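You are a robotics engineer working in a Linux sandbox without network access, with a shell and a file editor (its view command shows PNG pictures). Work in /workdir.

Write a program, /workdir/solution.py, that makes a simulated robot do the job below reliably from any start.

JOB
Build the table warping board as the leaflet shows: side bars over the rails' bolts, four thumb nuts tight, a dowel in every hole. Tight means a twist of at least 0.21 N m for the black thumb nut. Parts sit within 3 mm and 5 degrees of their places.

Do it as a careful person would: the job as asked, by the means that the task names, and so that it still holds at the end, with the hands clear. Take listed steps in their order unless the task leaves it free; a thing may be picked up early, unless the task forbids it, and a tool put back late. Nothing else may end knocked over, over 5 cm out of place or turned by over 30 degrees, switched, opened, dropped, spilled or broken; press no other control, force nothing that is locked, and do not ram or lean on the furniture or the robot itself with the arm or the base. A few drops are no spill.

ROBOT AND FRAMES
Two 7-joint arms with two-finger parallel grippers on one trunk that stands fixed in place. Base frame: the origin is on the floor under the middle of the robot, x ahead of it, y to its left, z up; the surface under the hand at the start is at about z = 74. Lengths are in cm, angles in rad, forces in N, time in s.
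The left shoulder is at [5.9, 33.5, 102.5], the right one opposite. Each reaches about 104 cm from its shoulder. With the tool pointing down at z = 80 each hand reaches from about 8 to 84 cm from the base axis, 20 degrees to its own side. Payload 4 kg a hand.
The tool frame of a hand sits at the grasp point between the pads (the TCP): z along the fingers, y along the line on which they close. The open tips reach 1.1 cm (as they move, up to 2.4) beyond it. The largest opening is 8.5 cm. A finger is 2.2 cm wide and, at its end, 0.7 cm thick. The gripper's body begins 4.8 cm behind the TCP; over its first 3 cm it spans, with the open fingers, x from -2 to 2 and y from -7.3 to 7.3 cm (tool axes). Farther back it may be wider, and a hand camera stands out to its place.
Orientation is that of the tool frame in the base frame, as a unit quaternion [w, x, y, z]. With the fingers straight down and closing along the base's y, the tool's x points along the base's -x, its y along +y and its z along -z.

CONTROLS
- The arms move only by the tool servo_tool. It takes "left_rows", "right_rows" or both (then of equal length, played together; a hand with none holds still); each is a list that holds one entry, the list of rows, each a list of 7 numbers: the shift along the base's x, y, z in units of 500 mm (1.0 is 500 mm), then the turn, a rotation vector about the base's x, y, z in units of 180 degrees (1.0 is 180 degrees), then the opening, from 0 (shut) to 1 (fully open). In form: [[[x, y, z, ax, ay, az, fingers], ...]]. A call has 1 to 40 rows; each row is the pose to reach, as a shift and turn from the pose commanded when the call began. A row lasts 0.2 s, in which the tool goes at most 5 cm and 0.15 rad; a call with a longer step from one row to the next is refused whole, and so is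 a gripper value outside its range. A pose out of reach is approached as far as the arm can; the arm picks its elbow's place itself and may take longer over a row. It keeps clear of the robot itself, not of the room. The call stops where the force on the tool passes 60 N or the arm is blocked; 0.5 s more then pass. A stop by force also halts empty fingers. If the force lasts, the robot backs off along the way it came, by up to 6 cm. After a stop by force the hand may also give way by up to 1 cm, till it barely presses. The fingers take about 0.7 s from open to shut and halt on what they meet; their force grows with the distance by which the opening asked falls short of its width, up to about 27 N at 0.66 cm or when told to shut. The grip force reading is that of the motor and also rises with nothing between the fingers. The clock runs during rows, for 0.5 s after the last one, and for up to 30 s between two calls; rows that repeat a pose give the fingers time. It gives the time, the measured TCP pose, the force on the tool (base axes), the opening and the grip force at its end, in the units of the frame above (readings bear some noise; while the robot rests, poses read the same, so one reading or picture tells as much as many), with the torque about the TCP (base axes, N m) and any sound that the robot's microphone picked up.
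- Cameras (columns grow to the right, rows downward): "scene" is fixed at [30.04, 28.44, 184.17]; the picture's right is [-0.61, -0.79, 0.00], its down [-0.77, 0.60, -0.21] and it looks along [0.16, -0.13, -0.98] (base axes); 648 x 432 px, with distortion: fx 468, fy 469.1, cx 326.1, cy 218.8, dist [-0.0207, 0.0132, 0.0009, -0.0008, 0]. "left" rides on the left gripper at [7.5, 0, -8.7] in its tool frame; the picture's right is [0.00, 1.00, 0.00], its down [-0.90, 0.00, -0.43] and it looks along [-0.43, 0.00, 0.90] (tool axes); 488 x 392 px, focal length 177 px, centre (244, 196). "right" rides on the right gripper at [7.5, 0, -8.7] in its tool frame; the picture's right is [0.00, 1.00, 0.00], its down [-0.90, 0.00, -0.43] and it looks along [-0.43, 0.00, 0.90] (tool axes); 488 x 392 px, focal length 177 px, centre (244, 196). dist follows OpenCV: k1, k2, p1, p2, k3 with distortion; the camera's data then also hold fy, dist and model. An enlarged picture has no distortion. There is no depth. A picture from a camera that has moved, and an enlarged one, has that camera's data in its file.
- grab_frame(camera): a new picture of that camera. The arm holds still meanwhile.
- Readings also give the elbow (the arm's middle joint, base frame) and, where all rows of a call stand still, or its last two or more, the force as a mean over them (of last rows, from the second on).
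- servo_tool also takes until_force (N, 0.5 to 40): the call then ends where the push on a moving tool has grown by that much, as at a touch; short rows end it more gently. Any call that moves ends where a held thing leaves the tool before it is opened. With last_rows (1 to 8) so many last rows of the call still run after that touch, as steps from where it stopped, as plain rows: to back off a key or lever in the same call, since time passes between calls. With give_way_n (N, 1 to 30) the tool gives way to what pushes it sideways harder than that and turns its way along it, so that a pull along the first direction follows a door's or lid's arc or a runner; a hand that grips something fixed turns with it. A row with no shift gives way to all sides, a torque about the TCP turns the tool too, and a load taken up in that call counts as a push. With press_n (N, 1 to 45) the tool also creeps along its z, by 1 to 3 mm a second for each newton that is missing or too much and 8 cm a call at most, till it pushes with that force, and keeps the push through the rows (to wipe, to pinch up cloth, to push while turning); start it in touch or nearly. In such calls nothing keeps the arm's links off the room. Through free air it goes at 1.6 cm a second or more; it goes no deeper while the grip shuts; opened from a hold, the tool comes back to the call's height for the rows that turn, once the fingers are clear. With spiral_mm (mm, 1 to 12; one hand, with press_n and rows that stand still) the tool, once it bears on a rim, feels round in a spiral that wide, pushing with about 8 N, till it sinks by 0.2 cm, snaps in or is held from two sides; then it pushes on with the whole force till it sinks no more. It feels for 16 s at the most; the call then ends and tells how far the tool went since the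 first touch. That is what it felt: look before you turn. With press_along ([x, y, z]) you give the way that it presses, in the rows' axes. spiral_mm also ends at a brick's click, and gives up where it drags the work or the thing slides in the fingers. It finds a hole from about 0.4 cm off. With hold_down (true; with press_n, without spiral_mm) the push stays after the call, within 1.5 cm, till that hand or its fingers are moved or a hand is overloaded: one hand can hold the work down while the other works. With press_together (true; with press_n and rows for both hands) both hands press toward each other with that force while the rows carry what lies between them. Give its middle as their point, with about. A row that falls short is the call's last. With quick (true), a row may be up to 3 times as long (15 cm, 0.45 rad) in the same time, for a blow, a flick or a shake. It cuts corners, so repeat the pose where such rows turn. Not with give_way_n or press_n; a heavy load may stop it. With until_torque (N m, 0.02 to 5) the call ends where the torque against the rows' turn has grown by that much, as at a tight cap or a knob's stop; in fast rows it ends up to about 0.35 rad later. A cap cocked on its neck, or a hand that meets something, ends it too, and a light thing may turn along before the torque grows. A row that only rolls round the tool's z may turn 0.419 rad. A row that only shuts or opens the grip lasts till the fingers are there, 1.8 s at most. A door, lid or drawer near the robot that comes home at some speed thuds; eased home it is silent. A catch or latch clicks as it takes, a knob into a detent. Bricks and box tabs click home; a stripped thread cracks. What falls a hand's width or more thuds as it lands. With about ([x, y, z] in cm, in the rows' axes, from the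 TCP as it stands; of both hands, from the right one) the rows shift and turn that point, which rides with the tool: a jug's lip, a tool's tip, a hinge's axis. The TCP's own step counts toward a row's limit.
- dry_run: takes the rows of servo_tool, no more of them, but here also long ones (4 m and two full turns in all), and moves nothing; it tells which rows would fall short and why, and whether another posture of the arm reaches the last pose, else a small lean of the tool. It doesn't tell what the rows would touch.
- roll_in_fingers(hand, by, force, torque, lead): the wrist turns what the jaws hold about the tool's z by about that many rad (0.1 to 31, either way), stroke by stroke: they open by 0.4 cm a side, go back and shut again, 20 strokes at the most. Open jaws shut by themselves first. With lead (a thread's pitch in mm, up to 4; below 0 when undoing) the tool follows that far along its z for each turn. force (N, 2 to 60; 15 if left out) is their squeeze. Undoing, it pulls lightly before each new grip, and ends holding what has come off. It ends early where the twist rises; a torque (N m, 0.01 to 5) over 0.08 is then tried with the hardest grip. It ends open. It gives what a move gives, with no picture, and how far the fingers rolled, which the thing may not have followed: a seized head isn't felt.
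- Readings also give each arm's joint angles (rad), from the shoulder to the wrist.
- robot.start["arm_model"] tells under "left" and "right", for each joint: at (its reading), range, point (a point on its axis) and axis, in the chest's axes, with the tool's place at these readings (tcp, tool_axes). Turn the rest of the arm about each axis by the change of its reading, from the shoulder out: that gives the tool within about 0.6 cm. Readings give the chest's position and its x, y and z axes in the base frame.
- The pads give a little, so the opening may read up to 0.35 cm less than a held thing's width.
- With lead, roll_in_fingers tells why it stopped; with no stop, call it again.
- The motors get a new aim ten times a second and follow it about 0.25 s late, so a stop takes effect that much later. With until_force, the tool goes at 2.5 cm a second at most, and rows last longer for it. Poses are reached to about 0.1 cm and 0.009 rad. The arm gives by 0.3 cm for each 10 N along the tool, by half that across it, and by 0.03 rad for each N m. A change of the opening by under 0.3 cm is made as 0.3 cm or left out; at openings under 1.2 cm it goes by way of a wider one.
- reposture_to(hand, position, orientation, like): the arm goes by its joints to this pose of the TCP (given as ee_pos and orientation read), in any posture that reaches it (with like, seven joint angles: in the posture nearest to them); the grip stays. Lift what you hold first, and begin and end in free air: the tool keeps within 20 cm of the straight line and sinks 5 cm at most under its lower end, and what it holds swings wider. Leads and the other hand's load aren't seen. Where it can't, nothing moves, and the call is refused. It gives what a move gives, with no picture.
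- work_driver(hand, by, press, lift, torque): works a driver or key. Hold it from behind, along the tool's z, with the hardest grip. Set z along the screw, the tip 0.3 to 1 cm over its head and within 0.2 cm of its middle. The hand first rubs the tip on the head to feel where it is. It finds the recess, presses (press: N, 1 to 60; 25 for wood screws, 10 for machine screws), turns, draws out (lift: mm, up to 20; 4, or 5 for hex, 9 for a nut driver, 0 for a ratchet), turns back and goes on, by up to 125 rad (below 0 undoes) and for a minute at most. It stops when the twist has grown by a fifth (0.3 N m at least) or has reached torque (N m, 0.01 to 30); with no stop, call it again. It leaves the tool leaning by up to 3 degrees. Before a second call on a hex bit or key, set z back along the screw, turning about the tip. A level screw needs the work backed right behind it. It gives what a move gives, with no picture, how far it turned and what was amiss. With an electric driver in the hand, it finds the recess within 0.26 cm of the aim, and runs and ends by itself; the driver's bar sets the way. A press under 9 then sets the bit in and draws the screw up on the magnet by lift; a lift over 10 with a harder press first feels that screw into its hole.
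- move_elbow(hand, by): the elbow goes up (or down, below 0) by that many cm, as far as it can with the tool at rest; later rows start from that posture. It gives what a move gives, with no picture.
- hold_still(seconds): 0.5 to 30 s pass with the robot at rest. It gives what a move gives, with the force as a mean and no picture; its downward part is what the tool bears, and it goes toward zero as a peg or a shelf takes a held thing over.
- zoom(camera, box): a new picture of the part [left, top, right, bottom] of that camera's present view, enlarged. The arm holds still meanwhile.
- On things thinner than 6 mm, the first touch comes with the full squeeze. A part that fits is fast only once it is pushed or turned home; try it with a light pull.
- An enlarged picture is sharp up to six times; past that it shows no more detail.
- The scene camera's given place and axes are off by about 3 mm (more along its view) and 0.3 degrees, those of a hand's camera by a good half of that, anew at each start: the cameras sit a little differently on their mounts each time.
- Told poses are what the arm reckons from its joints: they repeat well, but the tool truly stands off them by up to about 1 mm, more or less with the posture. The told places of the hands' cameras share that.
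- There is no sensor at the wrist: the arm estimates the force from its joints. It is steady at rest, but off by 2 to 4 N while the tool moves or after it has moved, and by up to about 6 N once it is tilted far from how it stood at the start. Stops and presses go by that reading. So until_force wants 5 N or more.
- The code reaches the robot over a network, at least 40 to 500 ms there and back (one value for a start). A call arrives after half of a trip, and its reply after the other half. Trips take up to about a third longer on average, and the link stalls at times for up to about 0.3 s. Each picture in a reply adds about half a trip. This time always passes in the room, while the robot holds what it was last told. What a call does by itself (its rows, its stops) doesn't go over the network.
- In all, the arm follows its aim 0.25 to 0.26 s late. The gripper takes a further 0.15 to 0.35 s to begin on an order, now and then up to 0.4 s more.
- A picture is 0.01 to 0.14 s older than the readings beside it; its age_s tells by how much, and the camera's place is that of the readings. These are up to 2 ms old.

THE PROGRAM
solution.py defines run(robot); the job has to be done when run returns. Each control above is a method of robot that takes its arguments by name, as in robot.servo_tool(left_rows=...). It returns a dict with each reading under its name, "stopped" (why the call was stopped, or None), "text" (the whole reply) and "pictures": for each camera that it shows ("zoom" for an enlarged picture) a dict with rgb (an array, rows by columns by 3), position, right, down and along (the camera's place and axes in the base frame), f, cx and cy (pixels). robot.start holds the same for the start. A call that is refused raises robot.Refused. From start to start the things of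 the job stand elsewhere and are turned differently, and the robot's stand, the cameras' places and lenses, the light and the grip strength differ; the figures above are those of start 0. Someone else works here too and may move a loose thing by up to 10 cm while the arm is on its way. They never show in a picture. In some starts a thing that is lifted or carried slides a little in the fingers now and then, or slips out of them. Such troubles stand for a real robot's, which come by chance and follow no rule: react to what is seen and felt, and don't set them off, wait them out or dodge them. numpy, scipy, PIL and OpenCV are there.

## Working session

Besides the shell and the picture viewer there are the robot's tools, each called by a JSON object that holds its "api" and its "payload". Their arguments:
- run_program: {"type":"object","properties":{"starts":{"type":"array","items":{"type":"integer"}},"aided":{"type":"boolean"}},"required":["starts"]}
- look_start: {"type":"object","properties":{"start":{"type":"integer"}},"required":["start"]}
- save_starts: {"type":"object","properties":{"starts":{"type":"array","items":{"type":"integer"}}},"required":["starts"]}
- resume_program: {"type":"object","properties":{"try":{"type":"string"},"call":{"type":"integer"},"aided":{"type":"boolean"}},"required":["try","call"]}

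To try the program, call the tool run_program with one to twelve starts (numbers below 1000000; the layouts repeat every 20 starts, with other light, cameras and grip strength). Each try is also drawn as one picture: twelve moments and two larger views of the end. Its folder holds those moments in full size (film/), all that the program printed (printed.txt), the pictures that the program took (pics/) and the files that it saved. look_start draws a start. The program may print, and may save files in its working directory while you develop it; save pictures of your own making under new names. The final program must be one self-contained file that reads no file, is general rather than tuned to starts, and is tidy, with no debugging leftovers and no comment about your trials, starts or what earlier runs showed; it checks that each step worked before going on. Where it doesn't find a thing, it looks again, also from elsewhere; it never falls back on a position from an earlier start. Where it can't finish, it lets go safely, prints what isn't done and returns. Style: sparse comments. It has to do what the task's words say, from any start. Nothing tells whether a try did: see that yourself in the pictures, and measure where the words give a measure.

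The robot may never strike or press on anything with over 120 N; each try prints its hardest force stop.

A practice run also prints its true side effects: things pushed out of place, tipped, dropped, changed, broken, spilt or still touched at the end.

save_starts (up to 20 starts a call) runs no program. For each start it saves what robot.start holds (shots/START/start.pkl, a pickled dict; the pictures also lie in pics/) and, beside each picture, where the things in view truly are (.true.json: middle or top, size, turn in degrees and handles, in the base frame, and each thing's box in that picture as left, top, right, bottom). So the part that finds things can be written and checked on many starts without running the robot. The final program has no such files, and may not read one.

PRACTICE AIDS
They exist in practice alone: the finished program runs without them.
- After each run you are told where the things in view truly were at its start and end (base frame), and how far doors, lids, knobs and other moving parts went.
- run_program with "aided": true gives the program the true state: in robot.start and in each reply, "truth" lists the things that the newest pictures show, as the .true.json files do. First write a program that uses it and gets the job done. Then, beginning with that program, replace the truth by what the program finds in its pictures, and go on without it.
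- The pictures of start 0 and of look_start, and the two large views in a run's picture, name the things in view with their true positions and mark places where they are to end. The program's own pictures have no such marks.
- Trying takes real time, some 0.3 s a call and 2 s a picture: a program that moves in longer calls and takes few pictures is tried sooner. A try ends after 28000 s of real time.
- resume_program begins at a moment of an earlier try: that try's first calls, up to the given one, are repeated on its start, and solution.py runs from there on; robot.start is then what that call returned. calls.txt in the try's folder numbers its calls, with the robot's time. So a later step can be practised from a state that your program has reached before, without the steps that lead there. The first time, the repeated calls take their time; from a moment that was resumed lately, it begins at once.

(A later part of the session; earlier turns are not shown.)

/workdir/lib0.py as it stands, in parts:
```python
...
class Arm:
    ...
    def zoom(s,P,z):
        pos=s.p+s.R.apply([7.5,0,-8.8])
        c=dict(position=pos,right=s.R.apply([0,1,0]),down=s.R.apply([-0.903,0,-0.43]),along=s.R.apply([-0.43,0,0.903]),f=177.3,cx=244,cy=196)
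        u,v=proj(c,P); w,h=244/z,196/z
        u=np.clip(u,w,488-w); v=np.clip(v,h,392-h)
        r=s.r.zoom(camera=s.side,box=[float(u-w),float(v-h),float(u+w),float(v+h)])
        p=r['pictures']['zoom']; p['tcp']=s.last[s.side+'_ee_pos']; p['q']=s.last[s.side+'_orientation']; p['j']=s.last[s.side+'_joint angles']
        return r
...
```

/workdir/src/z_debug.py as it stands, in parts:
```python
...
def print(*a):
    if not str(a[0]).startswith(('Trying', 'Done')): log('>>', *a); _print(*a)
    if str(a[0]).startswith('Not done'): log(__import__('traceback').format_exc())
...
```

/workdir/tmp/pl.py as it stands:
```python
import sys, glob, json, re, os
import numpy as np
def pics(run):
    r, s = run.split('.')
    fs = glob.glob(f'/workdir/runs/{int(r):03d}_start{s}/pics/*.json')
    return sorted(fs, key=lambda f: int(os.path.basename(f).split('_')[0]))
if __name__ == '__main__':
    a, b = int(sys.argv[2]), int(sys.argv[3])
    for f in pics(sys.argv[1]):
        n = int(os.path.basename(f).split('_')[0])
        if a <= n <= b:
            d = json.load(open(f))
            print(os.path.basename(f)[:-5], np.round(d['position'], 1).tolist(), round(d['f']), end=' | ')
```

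```bash
cd /workdir && python3 tmp/pl.py 62.1026 660 700; echo; echo; sed -n 660,695p runs/062_start1026/calls.txt | tr '\n' ';'; echo; python3 tmp/pl.py 62.1021 448 934 | tr '|' '\n' | awk '{print $1,$2,$3,$4,$5}' | sed 's/_zoom//' | tr '\n' '|'; cat tmp/pm.py; grep -n "def follow" -A28 src/a_core.py; grep -n "def let_go" -A25 src/g_bench.py
```

```text
661_zoom [52.4, 29.4, 98.2] 1064 | 669_zoom [53.1, 30.2, 99.6] 1063 | 672_zoom [56.5, -23.4, 99.4] 933 | 679_zoom [53.2, 3.8, 95.3] 595 | 691_zoom [46.8, 9.5, 112.2] 351 | 693_zoom [54.7, -3.6, 109.2] 701 | 695_zoom [51.5, -13.7, 109.2] 543 | 697_zoom [44.2, -1.7, 109.2] 542 | 699_zoom [55.0, -21.0, 113.6] 380 | 

660 1775.4 s servo_tool;661 1776.8 s servo_tool;662 1776.9 s zoom;663 1779.2 s servo_tool;664 1779.4 s zoom;665 1781.0 s servo_tool;666 1783.2 s servo_tool;667 1784.6 s servo_tool;668 1785.8 s servo_tool;669 1786.7 s servo_tool;670 1791.1 s servo_tool;671 1791.2 s zoom;672 1792.6 s servo_tool;673 1794.0 s servo_tool;674 1794.8 s servo_tool;675 1794.9 s zoom;676 1796.6 s servo_tool;677 1798.8 s servo_tool;678 1800.0 s servo_tool;679 1801.4 s servo_tool;680 1802.6 s servo_tool;681 1804.0 s servo_tool;682 1804.1 s zoom;683 1806.5 s servo_tool;684 1806.6 s zoom;685 1808.2 s servo_tool;686 1810.4 s servo_tool;687 1811.8 s servo_tool;688 1813.0 s servo_tool;689 1813.9 s servo_tool;690 1818.2 s servo_tool;691 1818.3 s zoom;692 1819.7 s servo_tool;693 1821.1 s servo_tool;694 1821.9 s servo_tool;695 1822.0 s zoom;
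448 [41.2, 9.2, 112.1] 352|450 [49.5, -21.0, 113.6] 384|452 [43.7, -29.9, 113.5] 373|454 [40.0, -16.3, 113.5] 374|456 [55.3, -12.9, 99.5] 971|463 [48.3, 20.7, 95.3] 591|467 [53.0, 24.4, 97.0] 1063|474 [53.7, 25.1, 98.4] 988|476 [50.8, -12.6, 99.6] 964|484 [47.6, 17.4, 95.4] 593|488 [53.4, 19.4, 97.1] 1064|495 [54.1, 20.0, 98.4] 990|497 [46.0, -12.3, 99.4] 957|504 [47.4, 14.8, 95.3] 590|508 [53.7, 14.1, 97.0] 1064|515 [54.6, 14.8, 98.3] 977|517 [46.6, -17.7, 99.6] 973|524 [34.5, 11.8, 95.4] 605|528 [28.3, 6.9, 97.1] 1064|537 [28.9, 7.8, 99.3] 1063|542 [48.4, -26.4, 99.6] 938|549 [48.2, 17.4, 95.5] 600|553 [50.0, 24.2, 97.1] 1064|560 [51.0, 24.0, 99.4] 1056|563 [55.4, -18.0, 99.3] 946|570 [41.8, 24.9, 95.3] 600|574 [42.2, 31.0, 97.0] 1064|583 [42.8, 31.8, 98.4] 1006|586 [46.6, -23.0, 99.5] 948|593 [39.0, 25.2, 95.3] 604|600 [40.9, 9.3, 112.2] 350|604 [40.6, 24.0, 109.1] 711|606 [30.9, 19.3, 109.1] 545|608 [34.8, 32.8, 109.1] 548|611 [49.5, -21.0, 113.6] 382|613 [43.7, -29.9, 113.6] 372|615 [39.9, -16.4, 113.6] 372|617 [50.7, -26.6, 113.6] 370|619 [44.0, -34.8, 113.6] 368|621 [41.8, -21.0, 113.6] 369|623 [40.6, 14.2, 112.7] 370|625 [41.5, 3.4, 112.8] 368|627 [30.2, 11.8, 112.8] 369|631 [41.0, 15.9, 112.8] 367|633 [30.7, 13.1, 112.9] 370|635 [37.1, 25.7, 112.9] 369|637 [40.5, 18.2, 101.7] 582|639 [30.4, 15.1, 101.7] 436|641 [36.1, 27.9, 101.7] 434|643 [40.5, 18.4, 101.6] 582|645 [30.5, 15.0, 101.6] 434|647 [36.1, 28.0, 101.6] 435|651 [35.5, 19.2, 90.6] 384|664 [40.5, 14.2, 100.2] 551|666 [41.4, 3.6, 100.2] 425|668 [30.1, 12.0, 100.2] 423|670 [40.0, 4.2, 90.7] 469|678 [41.1, 9.3, 112.1] 350|682 [40.5, 23.9, 109.2] 711|684 [30.8, 19.2, 109.1] 547|686 [34.6, 32.8, 109.2] 551|689 [49.5, -21.0, 113.5] 382|693 [43.8, -29.9, 113.5] 372|695 [40.0, -16.5, 113.5] 374|697 [50.8, -26.6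, 113.5] 370|699 [43.8, -34.7, 113.5] 369|701 [41.8, -20.8, 113.5] 370|703 [40.6, 14.3, 112.7] 370|705 [41.5, 3.6, 112.8] 368|707 [30.2, 12.0, 112.7] 368|709 [43.7, 9.3, 112.7] 349|711 [43.6, -1.3, 112.8] 362|713 [33.0, 8.0, 112.8] 362|716 [40.7, 13.9, 100.2] 548|718 [41.5, 3.3, 100.3] 424|720 [30.3, 11.6, 100.2] 423|722 [40.8, 13.9, 100.0] 548|724 [41.6, 3.3, 100.0] 423|726 [30.4, 11.7, 100.0] 423|728 [39.6, 4.8, 90.8] 453|740 [41.4, 15.5, 98.7] 934|747 [39.0, 25.3, 95.4] 603|751 [37.6, 31.3, 97.1] 1062|758 [38.0, 32.1, 98.4] 1017|761 [51.4, -23.3, 99.5] 940|768 [36.0, 25.9, 95.2] 609|772 [32.9, 31.8, 96.9] 1062|783 [33.4, 32.7, 98.4] 1014|787 [41.0, 9.4, 112.1] 350|791 [35.9, 23.5, 109.2] 726|793 [26.2, 19.3, 109.2] 562|795 [30.6, 32.6, 109.2] 558|798 [49.6, -21.0, 113.6] 384|800 [43.8, -29.8, 113.6] 372|802 [39.9, -16.4, 113.6] 372|804 [51.0, -27.4, 113.6] 371|806 [44.0, -35.4, 113.6] 367|808 [42.1, -21.5, 113.6] 368|810 [40.6, 14.2, 112.7] 370|812 [41.5, 3.4, 112.8] 370|814 [30.1, 11.9, 112.8] 369|818 [36.0, 23.6, 112.9] 372|820 [26.2, 19.4, 112.9] 367|822 [30.7, 32.8, 112.9] 370|824 [38.3, 18.6, 101.6] 580|826 [28.1, 15.7, 101.6] 437|828 [34.0, 28.4, 101.6] 432|830 [38.2, 18.6, 101.6] 578|832 [28.0, 15.6, 101.6] 432|834 [33.9, 28.4, 101.7] 434|838 [33.0, 22.4, 89.8] 364|850 [40.5, 14.2, 100.4] 550|853 [41.5, 3.6, 100.4] 425|855 [30.3, 11.8, 100.3] 425|857 [34.2, 14.4, 90.6] 469|870 [41.5, 15.4, 98.6] 931|877 [35.9, 25.7, 95.4] 613|881 [32.7, 31.3, 97.1] 1062|888 [33.2, 32.1, 99.4] 1064|891 [55.9, -23.4, 99.4] 934|898 [47.2, 4.3, 95.3] 592|902 [49.2, -2.6, 96.9] 1063|910 [49.9, -2.1, 99.2] 1047|912 [46.8, -28.6, 99.5] 937|920 [44.1, 5.1, 95.4] 591|924 [44.4, -2.4, 96.9] 1064|932 [45.2, -1.8, 99.2] 1045|934 [51.2, -28.7, 99.4] 930|    |# pm.py RUN.START COLS SCALE id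 id ...
import sys, os, cv2, numpy as np
sys.path.insert(0, '/workdir/tmp')
from pl import pics
fs = {int(os.path.basename(f).split('_')[0]): f for f in pics(sys.argv[1])}
cols, sc = int(sys.argv[2]), float(sys.argv[3])
ids = []
for a in sys.argv[4:]:
    if '-' in a:
        lo, hi = map(int, a.split('-')); ids += [k for k in fs if lo <= k <= hi]
    else: ids.append(int(a))
ims = []
for k in ids:
    im = cv2.resize(cv2.imread(fs[k][:-5] + '.png'), (int(488 * sc), int(392 * sc)), interpolation=cv2.INTER_AREA)
    cv2.putText(im, str(k), (4, 16), 0, 0.55, (0, 255, 255), 2); ims.append(im)
while len(ims) % cols: ims.append(0 * ims[0])
cv2.imwrite('/workdir/tmp/m.png', np.vstack([np.hstack(ims[k:k + cols]) for k in range(0, len(ims), cols)]))
264:    def follow(self, waypoints, speed=18.0, opening=None, rest=0, **options):
265-        """Straight legs through the waypoints; tells whether the last one was reached."""
266-        if opening is not None:
267-            self.opening = float(np.clip(opening, 0, FULL_OPENING))
268-        poses, last = [], self.aim
269-        for target in waypoints:
270-            step = target - last
271-            count = max(np.linalg.norm(step[:3]) / (0.2 * speed), np.abs(step[3:]).sum() / 0.14, 1)
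272-            count = int(np.ceil(count - 1e-6))
273-            poses += [last + step * (k + 1) / count for k in range(count)]
274-            last = target
275-        poses += [last] * rest
276-        while poses:
277-            count = 1
278-            while (count < min(40, len(poses)) and np.abs(poses[count][:3] - self.aim[:3]).max() < 48
279-                   and np.abs(poses[count][3:] - self.aim[3:]).sum() < 3.0):
280-                count += 1
281-            if not self.play(poses[:count], **options):
282-                return False
283-            poses = poses[count:]
284-        return True
285-
286-    def move(self, pos=None, yaw=None, pitch=None, roll=None, **options):
287-        return self.follow([self.pose(pos, yaw, pitch, roll)], **options)
288-
289-    def settle(self, target, points=((0, 0, 0),), tolerance=0.04, **options):
290-        """Comes at a pose afresh until friction leaves these points of the tool's frame close to their places."""
291-        self.go(target, **options)
292-        wanted = Pose(target[:3], tool_axes(target[3:]))(points)
55:    def let_go(self):
56-        """Sets down whatever the hands hold and takes them up."""
57-        for arm in self.arms:
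58-            if arm.holds:
59-                arm.move(rest=5)
60-            if arm.holds:
61-                arm.lower(TABLE + 2.7, speed=2.5)
62-                arm.grip(arm.width + 1.2)
63-            if arm.pos[2] < CLEAR_HEIGHT:
64-                arm.rise(CLEAR_HEIGHT - arm.aim[2])
65-
66-    def carry(self, arm, load, routes, skip=None):
67-        """Takes the load (points in the tool's frame) by the lowest of the routes, so that it could not fall far."""
68-        width, obstacles = arm.width, self.obstacles(skip)
69-        body = np.vstack([np.reshape(load, (-1, 3)), hand_skin(width) + tip_depth(width) * UP])
70-        for again in (False, True):
71-            if again:
72-                arm.unwind()
73-            poses = min((low_route([arm.aim, *route], body, obstacles) for route in routes),
74-                        key=lambda poses: np.sum(poses[:, 2] - poses[:, 2].min() + 4)
75-                        + 100 * sum(not arm.at_ease(pose) for pose in poses))
76-            log("carry", len(poses), poses[:, 2].round(1).tolist())
77-            arrived = arm.follow(poses[:1], speed=5)
78-            arm.check_hold(width, "load")
79-            arrived = arrived and arm.follow(poses[1:], speed=12)
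80-            arm.check_hold(width, "load")
```

```bash
cd /workdir && python3 tmp/pm.py 62.1026 4 0.8 672 679 691 693 695 697 699 701 && cp tmp/m.png tmp/m1.png; python3 tmp/pm.py 62.1021 5 0.7 586 593 600 637 651 664 670 678 716 728 740 747 768 772 783 787 824 838 850 888 && cp tmp/m.png tmp/m2.png; sed -n 694,720p runs/062_start1026/calls.txt | tr '\n' ';'; grep -n "def play" -A45 src/a_core.py
```

```text
694 1821.9 s servo_tool;695 1822.0 s zoom;696 1822.9 s servo_tool;697 1825.1 s servo_tool;698 1826.3 s servo_tool;699 1827.7 s servo_tool;700 1828.9 s servo_tool;701 1830.3 s servo_tool;702 1830.4 s zoom;703 1833.1 s servo_tool;704 1833.2 s zoom;705 1834.8 s servo_tool;706 1837.0 s servo_tool;707 1838.4 s servo_tool;708 1839.6 s servo_tool;709 1840.5 s servo_tool;710 1845.9 s servo_tool;711 1846.1 s zoom;712 1847.5 s servo_tool;713 1848.9 s servo_tool;714 1849.7 s servo_tool;715 1849.8 s zoom;716 1850.8 s servo_tool;717 1852.0 s servo_tool;718 1853.2 s servo_tool;719 1855.3 s servo_tool;720 1856.4 s servo_tool;250:    def play(self, poses, **options):
251-        """One servo call through the poses, one a row."""
252-        start = tool_axes(self.aim[3:])
253-        rows = [[*((pose[:3] - self.aim[:3]) / 50),
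254-                 *(Rotation.from_matrix(tool_axes(pose[3:]) @ start.T).as_rotvec() / PI),
255-                 self.opening / FULL_OPENING] for pose in poses]
256-        reply = self.robot.servo_tool(**{self.side + "_rows": [np.array(rows).tolist()]}, **options)
257-        self.read(reply)
258-        self.aim = np.array(poses[-1], float)
259-        miss = np.r_[self.pos, self.angles] - self.aim
260-        arrived = not reply["stopped"] and np.linalg.norm(miss[:3]) < 0.6 and np.abs(miss[3:]).max() < 0.06
261-        self.adopt(0.15 if arrived and "press_n" not in options else 1.0)
262-        return arrived
263-
264-    def follow(self, waypoints, speed=18.0, opening=None, rest=0, **options):
265-        """Straight legs through the waypoints; tells whether the last one was reached."""
266-        if opening is not None:
267-            self.opening = float(np.clip(opening, 0, FULL_OPENING))
268-        poses, last = [], self.aim
269-        for target in waypoints:
270-            step = target - last
271-            count = max(np.linalg.norm(step[:3]) / (0.2 * speed), np.abs(step[3:]).sum() / 0.14, 1)
272-            count = int(np.ceil(count - 1e-6))
273-            poses += [last + step * (k + 1) / count for k in range(count)]
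274-            last = target
275-        poses += [last] * rest
276-        while poses:
277-            count = 1
278-            while (count < min(40, len(poses)) and np.abs(poses[count][:3] - self.aim[:3]).max() < 48
279-                   and np.abs(poses[count][3:] - self.aim[3:]).sum() < 3.0):
280-                count += 1
281-            if not self.play(poses[:count], **options):
282-                return False
283-            poses = poses[count:]
284-        return True
285-
286-    def move(self, pos=None, yaw=None, pitch=None, roll=None, **options):
287-        return self.follow([self.pose(pos, yaw, pitch, roll)], **options)
288-
289-    def settle(self, target, points=((0, 0, 0),), tolerance=0.04, **options):
290-        """Comes at a pose afresh until friction leaves these points of the tool's frame close to their places."""
291-        self.go(target, **options)
292-        wanted = Pose(target[:3], tool_axes(target[3:]))(points)
293-        for count in range(8):
294-            if apart(self.hand(points), wanted).max() < tolerance * (1 + count / 6):
295-                break
```

View /workdir/tmp/m1.png

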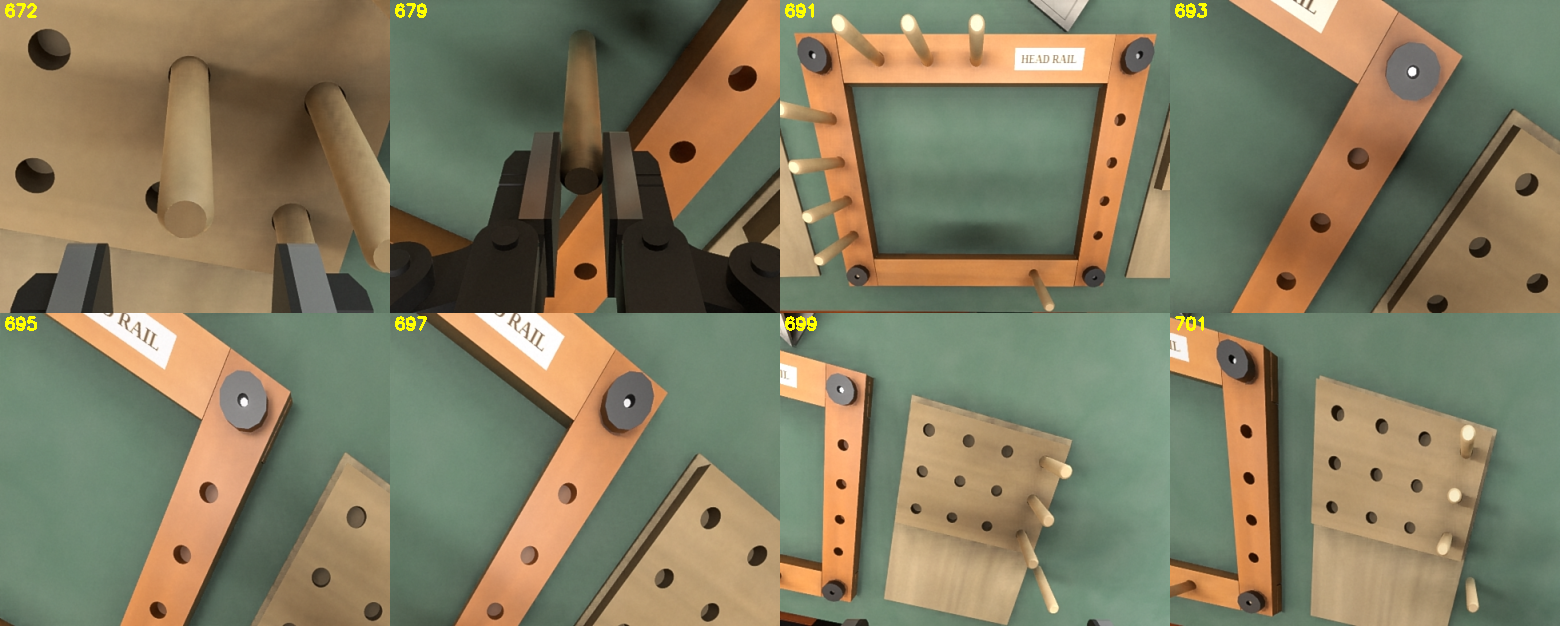

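View /workdir/tmp/m2.png

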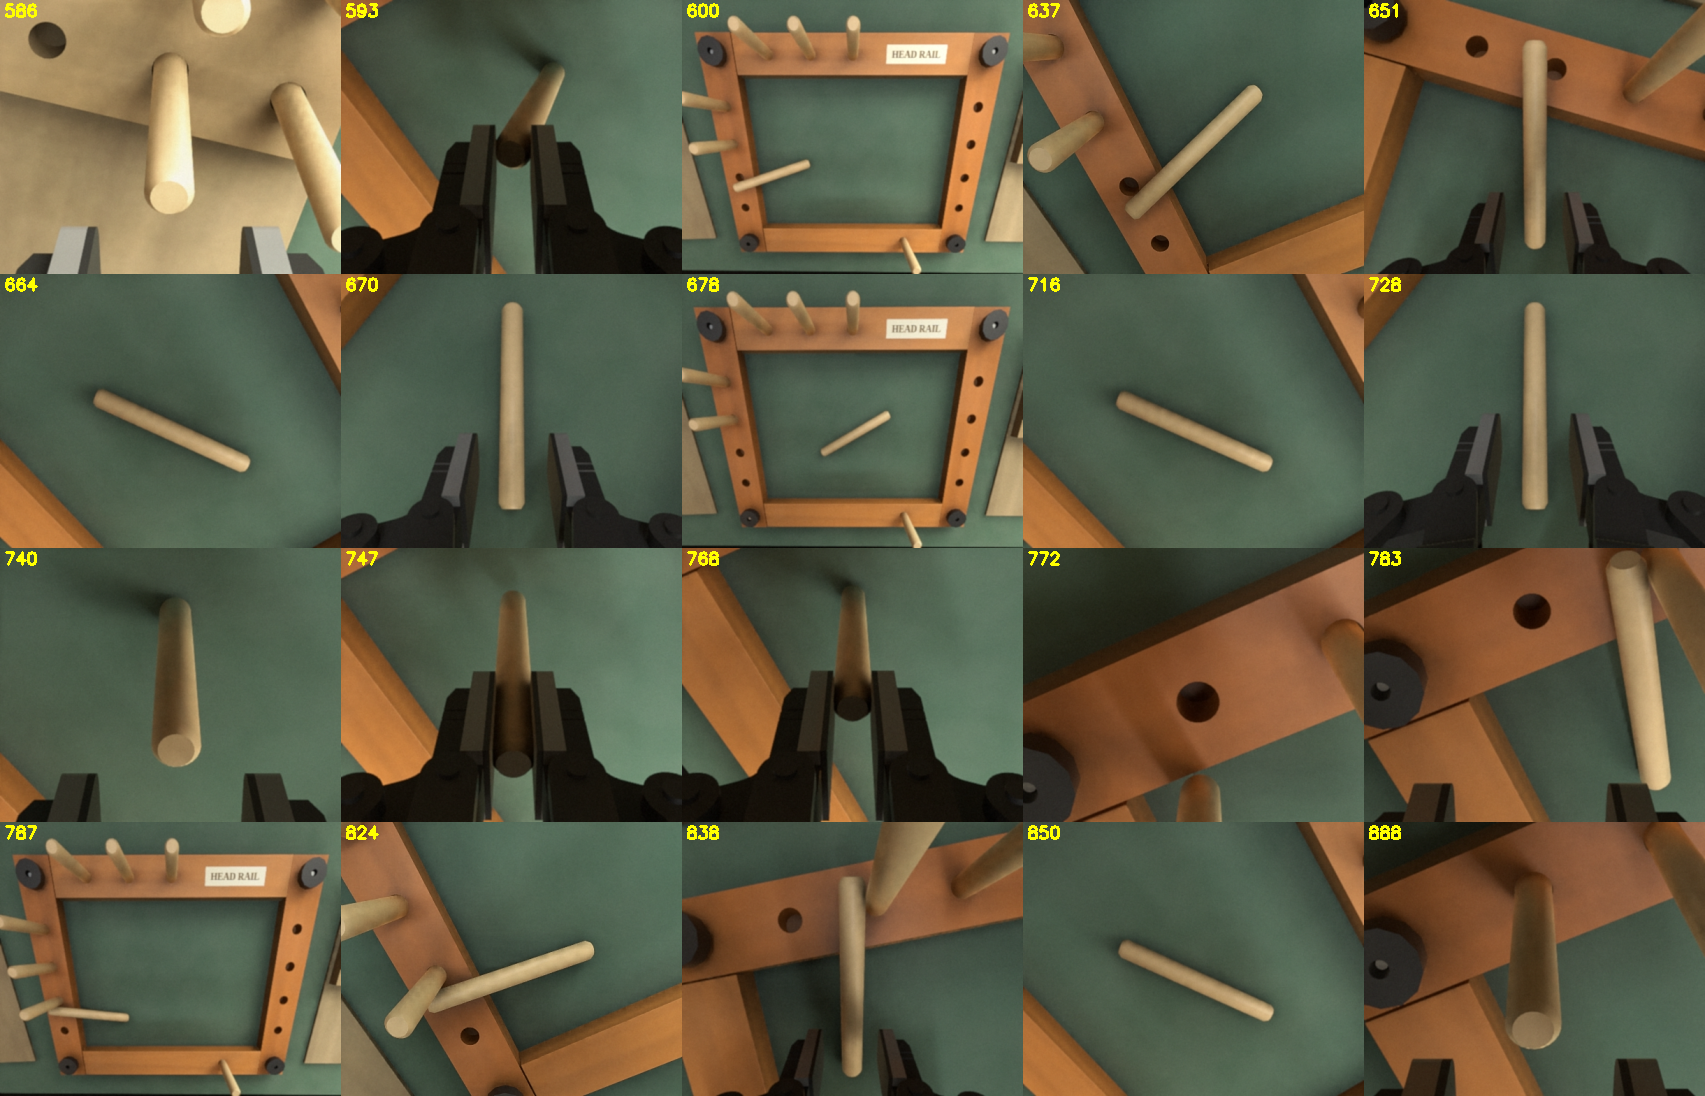

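```bash
cd /workdir && grep -vn "servo_tool\|zoom\|roll_in" runs/062_start1026/calls.txt | tr '\n' ';'; echo; grep -c zoom runs/062_start1026/calls.txt; ls runs/062_start1026/pics/*zoom.png | wc -l; python3 - <<E
import re,glob,os
c=[l.split() for l in open('/workdir/runs/062_start1026/calls.txt')]
z=[int(x[0]) for x in c if x[3]=='zoom']
p=sorted(int(os.path.basename(f).split('_')[0]) for f in glob.glob('/workdir/runs/062_start1026/pics/*zoom.png'))
m=dict(zip(p,z))
a,b=m[672],m[699]
print(a,b,[(k,m[k]) for k in p if 660<k<720])
for x in c[a-1:b]: print(' '.join(x),end='; ')
E
grep -n "def unwind" -A22 src/a_core.py; grep -n "def go" -A40 src/a_core.py; python3 tmp/pl.py 62.1026 699 760
```

```text
5:5 11.9 s grab_frame;8:8 18.4 s grab_frame;10:10 21.8 s grab_frame;47:47 69.3 s grab_frame;49:49 72.1 s grab_frame;621:621 1721.9 s reposture_to;
176
176
609 636 [(661, 598), (669, 606), (672, 609), (679, 616), (691, 628), (693, 630), (695, 632), (697, 634), (699, 636), (701, 638), (703, 640), (705, 642), (713, 649), (717, 653)]
609 1703.1 s zoom; 610 1704.7 s servo_tool; 611 1706.9 s servo_tool; 612 1708.3 s servo_tool; 613 1709.6 s servo_tool; 614 1710.5 s servo_tool; 615 1713.8 s servo_tool; 616 1714.0 s zoom; 617 1715.4 s servo_tool; 618 1719.0 s servo_tool; 619 1719.8 s servo_tool; 620 1720.6 s servo_tool; 621 1721.9 s reposture_to; 622 1728.2 s servo_tool; 623 1730.0 s servo_tool; 624 1731.0 s servo_tool; 625 1732.2 s servo_tool; 626 1733.4 s servo_tool; 627 1736.6 s servo_tool; 628 1736.7 s zoom; 629 1739.8 s servo_tool; 630 1739.9 s zoom; 631 1741.2 s servo_tool; 632 1741.3 s zoom; 633 1742.8 s servo_tool; 634 1742.9 s zoom; 635 1744.9 s servo_tool; 636 1745.3 s zoom; 307:    def unwind(self):
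308-        """Takes the joints back to an easy posture, high over the table."""
309-        place = np.array([40, self.shoulder[1], 112])
310-        for _ in range(4):
311-            relief = -0.1 * self.roll_sign * self.joints[6]
312-            yaw = self.aim[3] + self.easy_yaw(place) - self.easy_yaw(self.pos) + 4 * relief
313-            if self.follow(self.route(self.pose(place, yaw), 96)):
314-                break
315-            self.follow([self.aim + [0, 0, 0.5, relief, 0, 0]])
316-        self.read(self.robot.reposture_to(hand=self.side, position=place.tolist(), orientation=[0, 1, 0, 0],
317-                                          like=EASY_POSTURE), anew=True)
318-        self.adopt()
319-        log("unwound", self.joints)
320-
321-    def fly(self, target, height, **options):
322-        """Goes to a pose by way of a height; where its joints have wound up, the arm first takes them back."""
323-        shoulder, wrist, bend = np.abs(self.joints[[0, 2]]).max(), abs(self.joints[4]), self.joints[5]
324-        if height and not self.holds and (shoulder > 1.9 or wrist > 1.6 or bend < 0.15):
325-            self.unwind()
326-        arrived = self.follow(self.route(target, height), **options)
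327-        if height and not arrived and not self.reply["stopped"] and self.at_ease(target):
328-            self.unwind()
329-            arrived = self.follow(self.route(target, height), **options)
355:    def go(self, target, height=0.0, **options):
356-        if not self.travel(target, height, **options):
357-            raise Trouble(f"the {self.side} hand fell short ({self.reply['stopped'] or 'out of reach'})")
358-
359-    def lower(self, place, speed=1.5, force=6):
360-        """Goes down to a place or height unless a touch stops it twice in one spot; gives the height that is left."""
361-        place = at_height(self.aim, place) if np.isscalar(place) else place
362-        for _ in range(4):
363-            before = self.pos[2]
364-            if self.move(place, speed=speed, until_force=force) or before - self.pos[2] < 0.12:
365-                break
366-        return self.pos[2] - place[2]
367-
368-    def rise(self, by, **options):
369-        return self.move(self.aim[:3] + by * UP, **{"speed": 8, **options})
370-
371-    def check_hold(self, width, name):
372-        if abs(self.width - width) > 0.4 or "left the tool" in (self.reply.get("stopped") or ""):
373-            raise Trouble(f"the {name} is not in the fingers")
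374-
375-    def viewpoint(self, point, distance, yaw=None, ahead=1.5):
376-        """The most upright pose within reach that has the point in plain view, that far beyond the TCP."""
377-        yaw = self.easy_yaw(point) if yaw is None else yaw
378-        poses = [facing(point, distance, (yaw, pitch, 0), ahead) for pitch in (0, 0.15, -0.15, 0.3, -0.3, 0.45, 0.6)]
379-        return max(poses, key=lambda pose: min(self.reach_margin(pose[:3], pose[3:]), 0.5))
380-
381-    def look(self, points=None, margin=0.0):
382-        """A picture, enlarged around the points where they are given."""
383-        if points is None:
384-            return View(self.robot.grab_frame(camera=self.side)["pictures"][self.side], self.pos, self.mount)
385-        points = (np.reshape(points, (-1, 1, 3)) + margin * circle(8)).reshape(-1, 3)
386-        local = (self.hand.inverse()(points) - CAMERA_PLACE) @ CAMERA_AXES
387-        pixels = [self.lens["cx"], self.lens["cy"]] + self.lens["f"] * local[:, :2] / np.maximum(local[:, 2:], 1.0)
388-        half = np.array(self.lens["rgb"].shape[1::-1]) / 2
389-        low, high = np.clip(pixels.min(0), 0, 2 * half), np.clip(pixels.max(0), 0, 2 * half)
390-        size = half * np.clip(np.max((high - low) / (2 * half)), 1 / 6, 0.99)
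391-        middle = np.clip((low + high) / 2, size, 2 * half - size)
392-        reply = self.robot.zoom(camera=self.side, box=np.r_[middle - size, middle + size].tolist())
393-        return View(reply["pictures"]["zoom"], self.pos, self.mount)
699_zoom [55.0, -21.0, 113.6] 380 | 701_zoom [48.9, -29.8, 113.6] 372 | 703_zoom [45.5, -16.2, 113.6] 372 | 705_zoom [56.5, -28.6, 99.4] 926 | 713_zoom [53.3, 3.8, 95.4] 597 | 717_zoom [55.2, -3.3, 97.0] 1063 | 726_zoom [56.2, -2.8, 99.2] 1058 | 728_zoom [52.0, -28.6, 99.5] 931 | 735_zoom [50.5, 4.4, 95.1] 595 | 739_zoom [50.7, -3.1, 96.9] 1062 | 746_zoom [51.6, -2.5, 99.2] 1047 | 748_zoom [61.0, -28.8, 99.4] 925 | 755_zoom [47.6, 4.8, 95.4] 592 | 759_zoom [46.1, -2.8, 96.9] 1064 | 
```

```bash
cd /workdir && cat > solution.py <<E
def run(robot):
    print(robot.start["text"])
E
grep -n "def low_route" -A25 src/*.py
```

```text
src/f_plan.py:125:def low_route(waypoints, body, obstacles):
src/f_plan.py-126-    """Poses along the waypoints that keep the body (points in the tool's frame) just clear of all that is under it."""
src/f_plan.py-127-    poses = [waypoints[0]]
src/f_plan.py-128-    for a, b in zip(waypoints, waypoints[1:]):
src/f_plan.py-129-        count = int(max(apart(a, b) / 2.0, np.abs(b - a)[3:].sum() / 0.1)) + 1
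src/f_plan.py-130-        poses += list(np.linspace(a, b, count + 1)[1:])
src/f_plan.py-131-    poses = np.array(poses)
src/f_plan.py-132-    for pose in poses:
src/f_plan.py-133-        points = at_height(pose, 0) + body @ tool_axes(pose[3:]).T
src/f_plan.py-134-        near = obstacles[apart(obstacles, pose) < apart(points, pose).max() + 4]
src/f_plan.py-135-        under = np.where(cdist(points[:, :2], near[:, :2]) < near[:, 2] + 1.0, near[:, 3], 0)
src/f_plan.py-136-        pose[2] = (under.max(1, initial=TABLE + 1.2) - points[:, 2]).max() + 1.0
src/f_plan.py-137-    poses[:, 2] = ndimage.maximum_filter1d(poses[:, 2], 3)
src/f_plan.py-138-    return poses
src/f_plan.py-139-
src/f_plan.py-140-
src/f_plan.py-141-def cylinders(tops, radius):
src/f_plan.py-142-    tops = np.reshape(tops, (-1, 3))
src/f_plan.py-143-    return np.c_[tops[:, :2], np.full(len(tops), radius), tops[:, 2]]
```

{"api": "resume_program", "payload": {"try": "062_start1026", "call": 617, "aided": true}}

```text
start 1026: the program ran to its end; ended at 1715 s after 0 calls; force stops 0; side effects: wb peg6 is still touched; picture: runs/063_start1026/film.png
truly, at the start (base frame, cm): head rail middle [54.9, 7.1, 75.7], turned -84.0 degrees; foot rail middle [45.8, 36.0, 76.3], turned 2.0 degrees; side bar middle [45.6, 43.0, 75.8], turned -88.0 degrees; side bar middle [45.3, 50.0, 75.8], turned -88.0 degrees; birch dowel middle [44.5, -15.7, 80.3], turned -90.0 degrees; birch dowel middle [44.5, -20.2, 80.3], turned -90.0 degrees; birch dowel middle [44.5, -24.7, 80.3], turned -90.0 degrees; birch dowel middle [44.5, -29.2, 80.3], turned -90.0 degrees; birch dowel middle [49.0, -15.7, 80.3], turned -90.0 degrees; birch dowel middle [49.0, -20.2, 80.3], turned -90.0 degrees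; birch dowel middle [49.0, -24.7, 80.3], turned -90.0 degrees; birch dowel middle [49.0, -29.2, 80.3], turned -90.0 degrees; birch dowel middle [53.5, -15.7, 80.3], turned -90.0 degrees; birch dowel middle [53.5, -20.2, 80.3], turned -90.0 degrees; birch dowel middle [53.5, -24.7, 80.3], turned -90.0 degrees; birch dowel middle [53.5, -29.2, 80.3], turned -90.0 degrees
truly, at the end (base frame, cm): head rail middle [54.9, 9.4, 75.7], turned -89.0 degrees; foot rail middle [30.9, 9.1, 75.7], turned -90.0 degrees; side bar middle [43.0, -6.7, 75.2], turned -89.0 degrees; side bar middle [42.8, 25.3, 75.2], turned -89.0 degrees; birch dowel middle [54.8, 9.4, 80.1], turned -85.0 degrees; birch dowel middle [30.9, 1.1, 80.1], turned -54.0 degrees; birch dowel middle [45.0, 25.3, 80.1], turned -46.0 degrees; birch dowel middle [44.5, -29.2, 80.3], turned -90.0 degrees; birch dowel middle [54.8, 14.4, 80.1], turned -68.0 degrees; birch dowel middle [36.2, 25.2, 80.1], turned -44.0 degrees; birch dowel middle [46.9, -0.1, 79.5], turned -70.0 degrees; birch dowel middle [49.0, -29.2, 80.3], turned -90.0 degrees; birch dowel middle [54.7, 19.4, 80.1], turned -59.0 degrees; birch dowel middle [40.6, 25.2, 80.1], turned -46.0 degrees; birch dowel middle [49.4, 25.3, 80.1], turned -47.0 degrees; birch dowel middle [53.5, -29.2, 80.3], turned -90.0 degrees
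clock: 1715.4
left_ee_pos: [32.03, 59.89, 107.97]
left_orientation: [0.0, 1.0, -0.004, 0.0]
left_ft_force: [-0.2, -0.1, -0.8]
left_moment: [0.07, -0.22, -0.12]
left_gripper_width: 2.85
left_grasp_force: 0.1
left_joint angles: [-0.456, 0.154, 0.417, 1.593, -0.061, 1.408, 0.885]
left_elbow: [11.71, 36.49, 144.01]
right_ee_pos: [46.94, -0.02, 86.5]
right_orientation: [0.002, 0.962, 0.272, 0.003]
right_ft_force: [-0.4, -1.0, 6.7]
right_moment: [-0.28, -0.17, 0.1]
right_gripper_width: 1.15
right_grasp_force: 37.8
right_joint angles: [0.62, 0.686, -0.099, 1.487, 0.084, 0.969, -0.194]
right_elbow: [27.9, -18.0, 135.1]
right joints allow a turn about the tool's z of: [3.665, -4.014]
chest position: [-0.03, 0.0, 102.48]
chest axes: [[1.0, 0.0, 0.0002], [0.0, 1.0, 0.0], [-0.0002, 0.0, 1.0]]
```

{"api": "resume_program", "payload": {"try": "062_start1026", "call": 622, "aided": true}}

```text
start 1026: the program ran to its end; ended at 1728 s after 0 calls; force stops 0; side effects: wb peg6 is still touched; picture: runs/064_start1026/film.png
truly, at the start (base frame, cm): head rail middle [54.9, 7.1, 75.7], turned -84.0 degrees; foot rail middle [45.8, 36.0, 76.3], turned 2.0 degrees; side bar middle [45.6, 43.0, 75.8], turned -88.0 degrees; side bar middle [45.3, 50.0, 75.8], turned -88.0 degrees; birch dowel middle [44.5, -15.7, 80.3], turned -90.0 degrees; birch dowel middle [44.5, -20.2, 80.3], turned -90.0 degrees; birch dowel middle [44.5, -24.7, 80.3], turned -90.0 degrees; birch dowel middle [44.5, -29.2, 80.3], turned -90.0 degrees; birch dowel middle [49.0, -15.7, 80.3], turned -90.0 degrees; birch dowel middle [49.0, -20.2, 80.3], turned -90.0 degrees; birch dowel middle [49.0, -24.7, 80.3], turned -90.0 degrees; birch dowel middle [49.0, -29.2, 80.3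], turned -90.0 degrees; birch dowel middle [53.5, -15.7, 80.3], turned -90.0 degrees; birch dowel middle [53.5, -20.2, 80.3], turned -90.0 degrees; birch dowel middle [53.5, -24.7, 80.3], turned -90.0 degrees; birch dowel middle [53.5, -29.2, 80.3], turned -90.0 degrees
truly, at the end (base frame, cm): head rail middle [54.9, 9.4, 75.7], turned -89.0 degrees; foot rail middle [30.9, 9.1, 75.7], turned -90.0 degrees; side bar middle [43.0, -6.7, 75.2], turned -89.0 degrees; side bar middle [42.8, 25.3, 75.2], turned -89.0 degrees; birch dowel middle [54.8, 9.4, 80.1], turned -85.0 degrees; birch dowel middle [30.9, 1.1, 80.1], turned -54.0 degrees; birch dowel middle [45.0, 25.3, 80.1], turned -46.0 degrees; birch dowel middle [44.5, -29.2, 80.3], turned -90.0 degrees; birch dowel middle [54.8, 14.4, 80.1], turned -68.0 degrees; birch dowel middle [36.2, 25.2, 80.1], turned -44.0 degrees; birch dowel middle [39.9, -33.5, 79.5], turned -101.0 degrees; birch dowel middle [49.0, -29.2, 80.3], turned -90.0 degrees; birch dowel middle [54.7, 19.4, 80.1], turned -59.0 degrees; birch dowel middle [40.6, 25.2, 80.1], turned -46.0 degrees; birch dowel middle [49.4, 25.3, 80.1], turned -47.0 degrees; birch dowel middle [53.5, -29.2, 80.3], turned -90.0 degrees
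clock: 1728.2
left_ee_pos: [32.03, 59.91, 107.96]
left_orientation: [0.0, 1.0, -0.004, 0.0]
left_ft_force: [-0.1, 0.3, -0.2]
left_moment: [-0.01, -0.2, -0.06]
left_gripper_width: 2.85
left_grasp_force: 0.1
left_joint angles: [-0.456, 0.154, 0.417, 1.593, -0.061, 1.408, 0.885]
left_elbow: [11.71, 36.49, 144.01]
right_ee_pos: [40.15, -33.48, 86.47]
right_orientation: [0.0, 1.0, -0.001, 0.002]
right_ft_force: [-0.9, 1.6, 12.8]
right_moment: [-0.25, -0.09, 0.05]
right_gripper_width: 1.15
right_grasp_force: 37.8
right_joint angles: [0.084, 0.349, 0.129, 2.121, -0.072, 0.672, 0.093]
right_elbow: [20.5, -32.3, 142.0]
right joints allow a turn about the tool's z of: [4.363, -4.363]
chest position: [-0.02, 0.02, 102.48]
chest axes: [[1.0, 0.0, 0.0002], [0.0, 1.0, -0.0002], [-0.0002, 0.0002, 1.0]]
```

```bash
cd /workdir && cp bak/solution_062.py solution.py
```

```text
(no output)
```

```bash
cd /workdir; cat src/e_dowels.py; cat tmp/pv.py; cat tmp/hd3.py
```

```text
# A dowel is given by its two ends; the second is the one that is gripped, GRASP_DEPTH in from it.
DOWEL_LENGTH, DOWEL_RADIUS, GRASP_DEPTH, HOLE_DEPTH, RACK_FOOT = 11.0, 0.6, 1.5, 1.8, 0.8
DOWEL_COUNT, DOWEL_WEIGHTS = 12, np.array([0.5, 0.25, 0.25])
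DOWEL_ENDS = np.array([GRASP_DEPTH - DOWEL_LENGTH, GRASP_DEPTH])[:, None] * UP
DOWEL_SKIN = np.vstack([radius * circle(36) + (GRASP_DEPTH - depth) * UP for radius, depth in (
    (0.46, DOWEL_LENGTH), (DOWEL_RADIUS, DOWEL_LENGTH - 0.3), (DOWEL_RADIUS, 0.3), (0.46, 0))])


def dowel_pose(ends, across):
    """The pose at a dowel's grasp point, with z toward the gripped end and y across."""
    axis = normalised(ends[1] - ends[0])
    side = normalised(np.cross(across, axis))
    return Pose(ends[1] - GRASP_DEPTH * axis, np.c_[side, np.cross(axis, side), axis])


def upright(tops, length=DOWEL_LENGTH - HOLE_DEPTH):
    """The ends of standing dowels, as far as they are out of their holes."""
    return np.asarray(tops)[..., None, :] - [length * UP, 0 * UP]


def dowel_marks(view):
    """A lightness in which dowels stand out from what they lie on, and where the hue suits them."""
    rgb = blurred(view.rgb, max(view.f / 700, 0.6))
    hue = (redness(rgb) > -0.05) & (redness(rgb) < 0.38) & (greenness(rgb) < 0.28)
    return np.dstack([np.log(rgb @ [0.4, 0.2, 0.4] + 6), hue]).astype(np.float32)


def dowel_match(view, ends, gap):
    """For dowels between these ends (n x 2 x 3), how clearly their sides and each of their ends show (up to 1)."""
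    marks = dowel_marks(view)

    def contrast(points, ways):
        inner, outer = (pick_pixels(marks, view.project(points + side * ways).reshape(len(ends), -1, 2))
                        .reshape(*points.shape[:-1], 2) for side in (-gap, gap))
        return np.clip((inner[..., 0] - outer[..., 0]) / 0.15, -0.3, 1) * inner[..., 1]

    axes, sights = normalised(ends - ends[:, ::-1]), normalised(ends - view.origin)
    across = normalised(np.cross(axes[:, :1], sights[:, :1]))
    spine = np.linspace(ends[:, 0], ends[:, 1], 14, axis=1)[:, 1:-1]
    sides = np.minimum(*(contrast(spine + DOWEL_RADIUS * way, way) for way in (across, -across)))
    slant = np.sum(axes * sights, -1, keepdims=True)
    along, slant, across = normalised(axes - slant * sights)[:, :, None], np.abs(slant)[..., None], across[:, None]
    cos, sin = (wave(np.linspace(-1, 1, 7))[:, None] for wave in (np.cos, np.sin))
    rims = ends[:, :, None] + 0.48 * (cos * slant * along + sin * across)
    return np.c_[sides.mean(1), contrast(rims, normalised(cos * along + sin * slant * across)).mean(2)]


def dowel_scores(views, ends, gap):
    chunks = np.array_split(ends, len(ends) // 8000 + 1)
    return np.vstack([np.mean([dowel_match(view, chunk, gap) for view in views], 0) for chunk in chunks])


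def fit_dowel(views, ends, shift, tilt, across=(0.6, 0.8, 0)):
    """Finds a dowel near these ends, given how far off its grasp point and its lean may be (y lies across).

    Also tells how clearly its sides and ends show."""
    start, freedom = dowel_pose(ends, across), np.r_[np.broadcast_to(shift, 3), np.broadcast_to(tilt, 2), 0.001]
    change, draws = np.zeros(6), freedom * np.random.default_rng(0).normal(size=(3000, 6))
    for share, gap in ((1.3, 0.3), (0.6, 0.18), (0.3, 0.1)):
        trials = change + share * draws
        axes = Rotation.from_rotvec(trials[:, 3:]).apply(UP)
        scores = dowel_scores(views, start(trials[:, None, :3] + DOWEL_ENDS[:, 2:] * axes[:, None]), gap)
        change = trials[np.argmax(scores @ DOWEL_WEIGHTS - 0.005 * np.sum((trials / freedom) ** 2, 1))]
    pose, _ = fit_body(views, lambda view, at: outline(view, at(DOWEL_SKIN), 0.4), start, freedom, (0.15, 0.07), change)
    return pose(DOWEL_ENDS), np.maximum(dowel_scores(views, pose(DOWEL_ENDS)[None], 0.25)[0], 0)


def likeness(shown):
    """How surely a fit is a dowel; where the rest is plain, one end may be hidden or lie on something pale."""
    return max(shown.prod(), 0.55 * (shown[0] * shown[1:].max()) ** 2)


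def fit_standing(view, top, leans=(0,)):
    """The ends of a dowel with its top near this point and its foot under that or so far aside; or None."""
    aside, found = normalised(np.cross(UP, top - view.origin)), []
    shifts = plane_grid(np.zeros(3), 0.9, 0.03).reshape(-1, 1, 3)
    for lean in leans:
        ends = upright(top, DOWEL_LENGTH) + np.outer([lean, 0], aside)
        skin = dowel_pose(ends, aside)(DOWEL_SKIN)
        points, normals = map(np.vstack, zip(outline(view, skin[-36:], 0.1), outline(view, skin, 0.15)))
        upper = points[:, 2] > top[2] - 3
        scores = edge_agreement(view, view.project(points[upper] + shifts), normals[upper]).mean(1)
        found.append((scores.max() - 0.04 * abs(lean), ends + shifts[scores.argmax()]))
    score, ends = max(found, key=lambda entry: entry[0])
    log("top", ends[1] - top, score.round(2), "lean", apart(*ends).round(2))
    return ends if score > 0.55 else None


def fit_held_dowel(view, ends):
    """The ends of a dowel in the fingers, where it may have slid or swung, and how clearly it shows (up to 1)."""
    pose = dowel_pose(ends, view.tool[:, 1])
    for aside, slide, swing in ((0, 1.5, 0.3), (0.1, 0.15, 0.03), (0.03, 0.05, 0.01)):
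        counts = (7, 11, 5, 11) if aside else (1, 51, 1, 101)
        spans = [np.linspace(-a, a, n) for a, n in zip((aside, slide, aside / 8, swing), counts)]
        changes = np.array([(0, *change, 0) for change in itertools.product(*spans)])
        face, body = (outline(view, pose(skin), 0.13) for skin in (DOWEL_SKIN[-36:], DOWEL_SKIN))
        points, normals = map(np.vstack, zip(face, body))
        local, turns = pose.inverse()(points), Rotation.from_rotvec(changes[:, 3:]).as_matrix()
        agreement = edge_agreement(view, view.project(pose(changes[:, None, :3] + local @ turns.transpose(0, 2, 1))),
                                   normals)
        foot, top = local[:, 2] < DOWEL_SKIN[0, 2] + 0.35, local[:, 2] > GRASP_DEPTH - 0.35
        shown = np.stack([agreement[:, part].mean(1) for part in (foot, top, ~foot & ~top)], 1)
        best = np.argmax(shown.sum(1) - 0.1 * np.abs(changes[:, 2]) - np.abs(changes[:, 4]))
        pose = pose.nudged(changes[best])
    return pose(DOWEL_ENDS), shown[best, [0, 2]].min()


def stands_at(views, top):
    """Whether most of the pictures show an upright dowel with its top at this point."""
    seen = [(view, ends[1]) for view in views if (ends := fit_standing(view, top)) is not None]
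    log("stands", len(seen), len(views), seen and meeting_point(*zip(*seen)) - top)
    return len(seen) > len(views) / 2 and np.linalg.norm(meeting_point(*zip(*seen)) - top) < 0.75


def spot_standing_dowels(views, centre, half):
    """Tops at the height of the centre on which all the views agree, best first."""
    step = 0.2
    grid, scores = plane_grid(centre, half, step), []
    for view in views:
        light, hue = np.moveaxis(np.nan_to_num(view.sample(grid, dowel_marks(view))), -1, 0)
        rise = ring_mean(light, 0, 0.4 / step) - np.sort(shifted_round(light, 0.95 / step, 16), 0)[8:11].mean(0)
        body = dowel_scores([view], upright(grid.reshape(-1, 3)), 0.3) @ [0.4, 0.3, 0.3]
        scores.append((np.clip(rise / 0.2, -0.3, 1) * ring_mean(hue, 0, 0.4 / step) + body.reshape(hue.shape)) / 2)
    score = blurred((np.mean(scores, 0) + np.min(scores, 0)) / 2, 0.7)
    cells = peaks(score, 0.33, 19)
    log("tops", score[cells])
    return grid[cells]


def pale_ridges(view, centre, half):
    """Middles and directions of strips as wide as a dowel at the height of the centre, best first."""
    marks, found, ridges = dowel_marks(view), [], []
    for yaw in np.arange(0, PI, 0.08):
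        grid = Pose.flat(centre, yaw)(plane_grid(np.zeros(3), half, 0.2))
        light, hue = np.moveaxis(np.nan_to_num(view.sample(grid, marks)), -1, 0)
        ridge = np.clip((light - np.maximum(np.roll(light, 5, 1), np.roll(light, -5, 1))) / 0.2, 0, 1) * hue
        score = blurred(ndimage.uniform_filter1d(ridge, 45, 0), 1.5)
        cells = peaks(score, 0.25, (41, 7))
        found += [(value, point, yaw) for value, point in zip(score[cells], grid[cells])]
    for _, point, yaw in sorted(found, key=lambda entry: -entry[0]):
        if all(np.any(np.abs(other.inverse()(point)[:2]) > [6, 0.9]) for other in ridges):
            ridges.append(Pose.flat(point, yaw))
    return ridges


def spot_fallen_dowels(views, centre, half):
    """The ends of what looks like dowels that lie or lean around the centre, best first."""
    found, eye = [], views[0].origin
    slide, rise, slope = (values.reshape(-1, 1, 1) for values in np.meshgrid(
        np.arange(-3, 3.1, 0.5), np.arange(-1.2, 6, 0.3), np.arange(-1.2, 1.21, 0.06)))
    for ridge in pale_ridges(views[0], at_height(centre, TABLE + 1.8), half)[:30]:
        way, sight = ridge.axes[:, 0], (eye - ridge.pos) / (eye - ridge.pos)[2]
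        axes = np.cos(slope) * way + np.sin(slope) * normalised(sight - sight @ way * way)
        trials = ridge.pos + slide * way + rise * sight + axes * [[-DOWEL_LENGTH / 2], [DOWEL_LENGTH / 2]]
        trials = trials[np.abs(trials[:, :, 2].min(1) - TABLE - 1.9) < 1.7]
        scores = dowel_scores(views, trials, 0.4) @ DOWEL_WEIGHTS
        if scores.max() > 0.4:
            ends, shown = fit_dowel(views, trials[scores.argmax()], 0.3, 0.04)
            found.append((shown[0] * likeness(shown), ends))
    log("fallen?", sorted([round(score, 2) for score, _ in found])[::-1][:4])
    return [ends for score, ends in sorted(found, key=lambda entry: -entry[0]) if score > 0.12]
import sys, os, json, cv2, numpy as np, glob
sys.path.insert(0, '/workdir/tmp')
from pl import pics
np.set_printoptions(suppress=True, precision=2, linewidth=200)
def log(*a): print(*a)
exec(''.join(open(f).read() for f in sorted(glob.glob('/workdir/src/[a-y]_*.py'))))
def pview(run, k, mount=np.zeros(6)):
    f = [f for f in pics(run) if int(os.path.basename(f).split('_')[0]) == k][0]
    d = json.load(open(f)); d['rgb'] = cv2.imread(f[:-5] + '.png')[..., ::-1]
    v = View(d, np.zeros(3), np.zeros(6))
    return View(d, np.array(d['position']) - v.tool @ CAMERA_PLACE, mount)
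def draw(v, pts, col=(255, 0, 255), im=None):
    im = np.ascontiguousarray(v.rgb.astype(np.uint8)[..., ::-1]) if im is None else im
    for p in v.project(np.reshape(pts, (-1, 3))): cv2.circle(im, tuple(int(c) for c in p), 2, col, -1)
    return im
from hd import *
ims = []
for a in sys.argv[1:]:
    run, k = a.split(':'); v = mk(run, int(k)); hand = Pose(v.tcp, v.tool)
    held = upright(GRASP_DEPTH * UP, DOWEL_LENGTH) @ tool_axes((0, 0, 0)) + 0.9 * UP
    ends, shown = fit_held_dowel(v, hand(held))
    tr = min([t for t in v.truth if 'dowel' in t['name']], key=lambda t: np.linalg.norm(t['centre'] - hand(held).mean(0)))
    print(a, hand.inverse()(ends), shown, hand.inverse()(tr['centre']), tr['tilt'], held.mean(0))
    im = cv2.resize(np.clip(v.rgb * 1.3, 0, 255).astype(np.uint8)[..., ::-1], None, fx=2, fy=2)
    im0 = im.copy()
    for e, c in ((hand(held), (255, 0, 255)), (ends, (0, 255, 0))):
        for p in v.project(outline(v, skin_of(e), 0.3)[0]): cv2.circle(im, tuple(int(2 * a) for a in p), 1, c, -1)
    ims += [im0[60:720, 360:620], im[60:720, 360:620]]
cv2.imwrite('m.png', np.hstack(ims))
```

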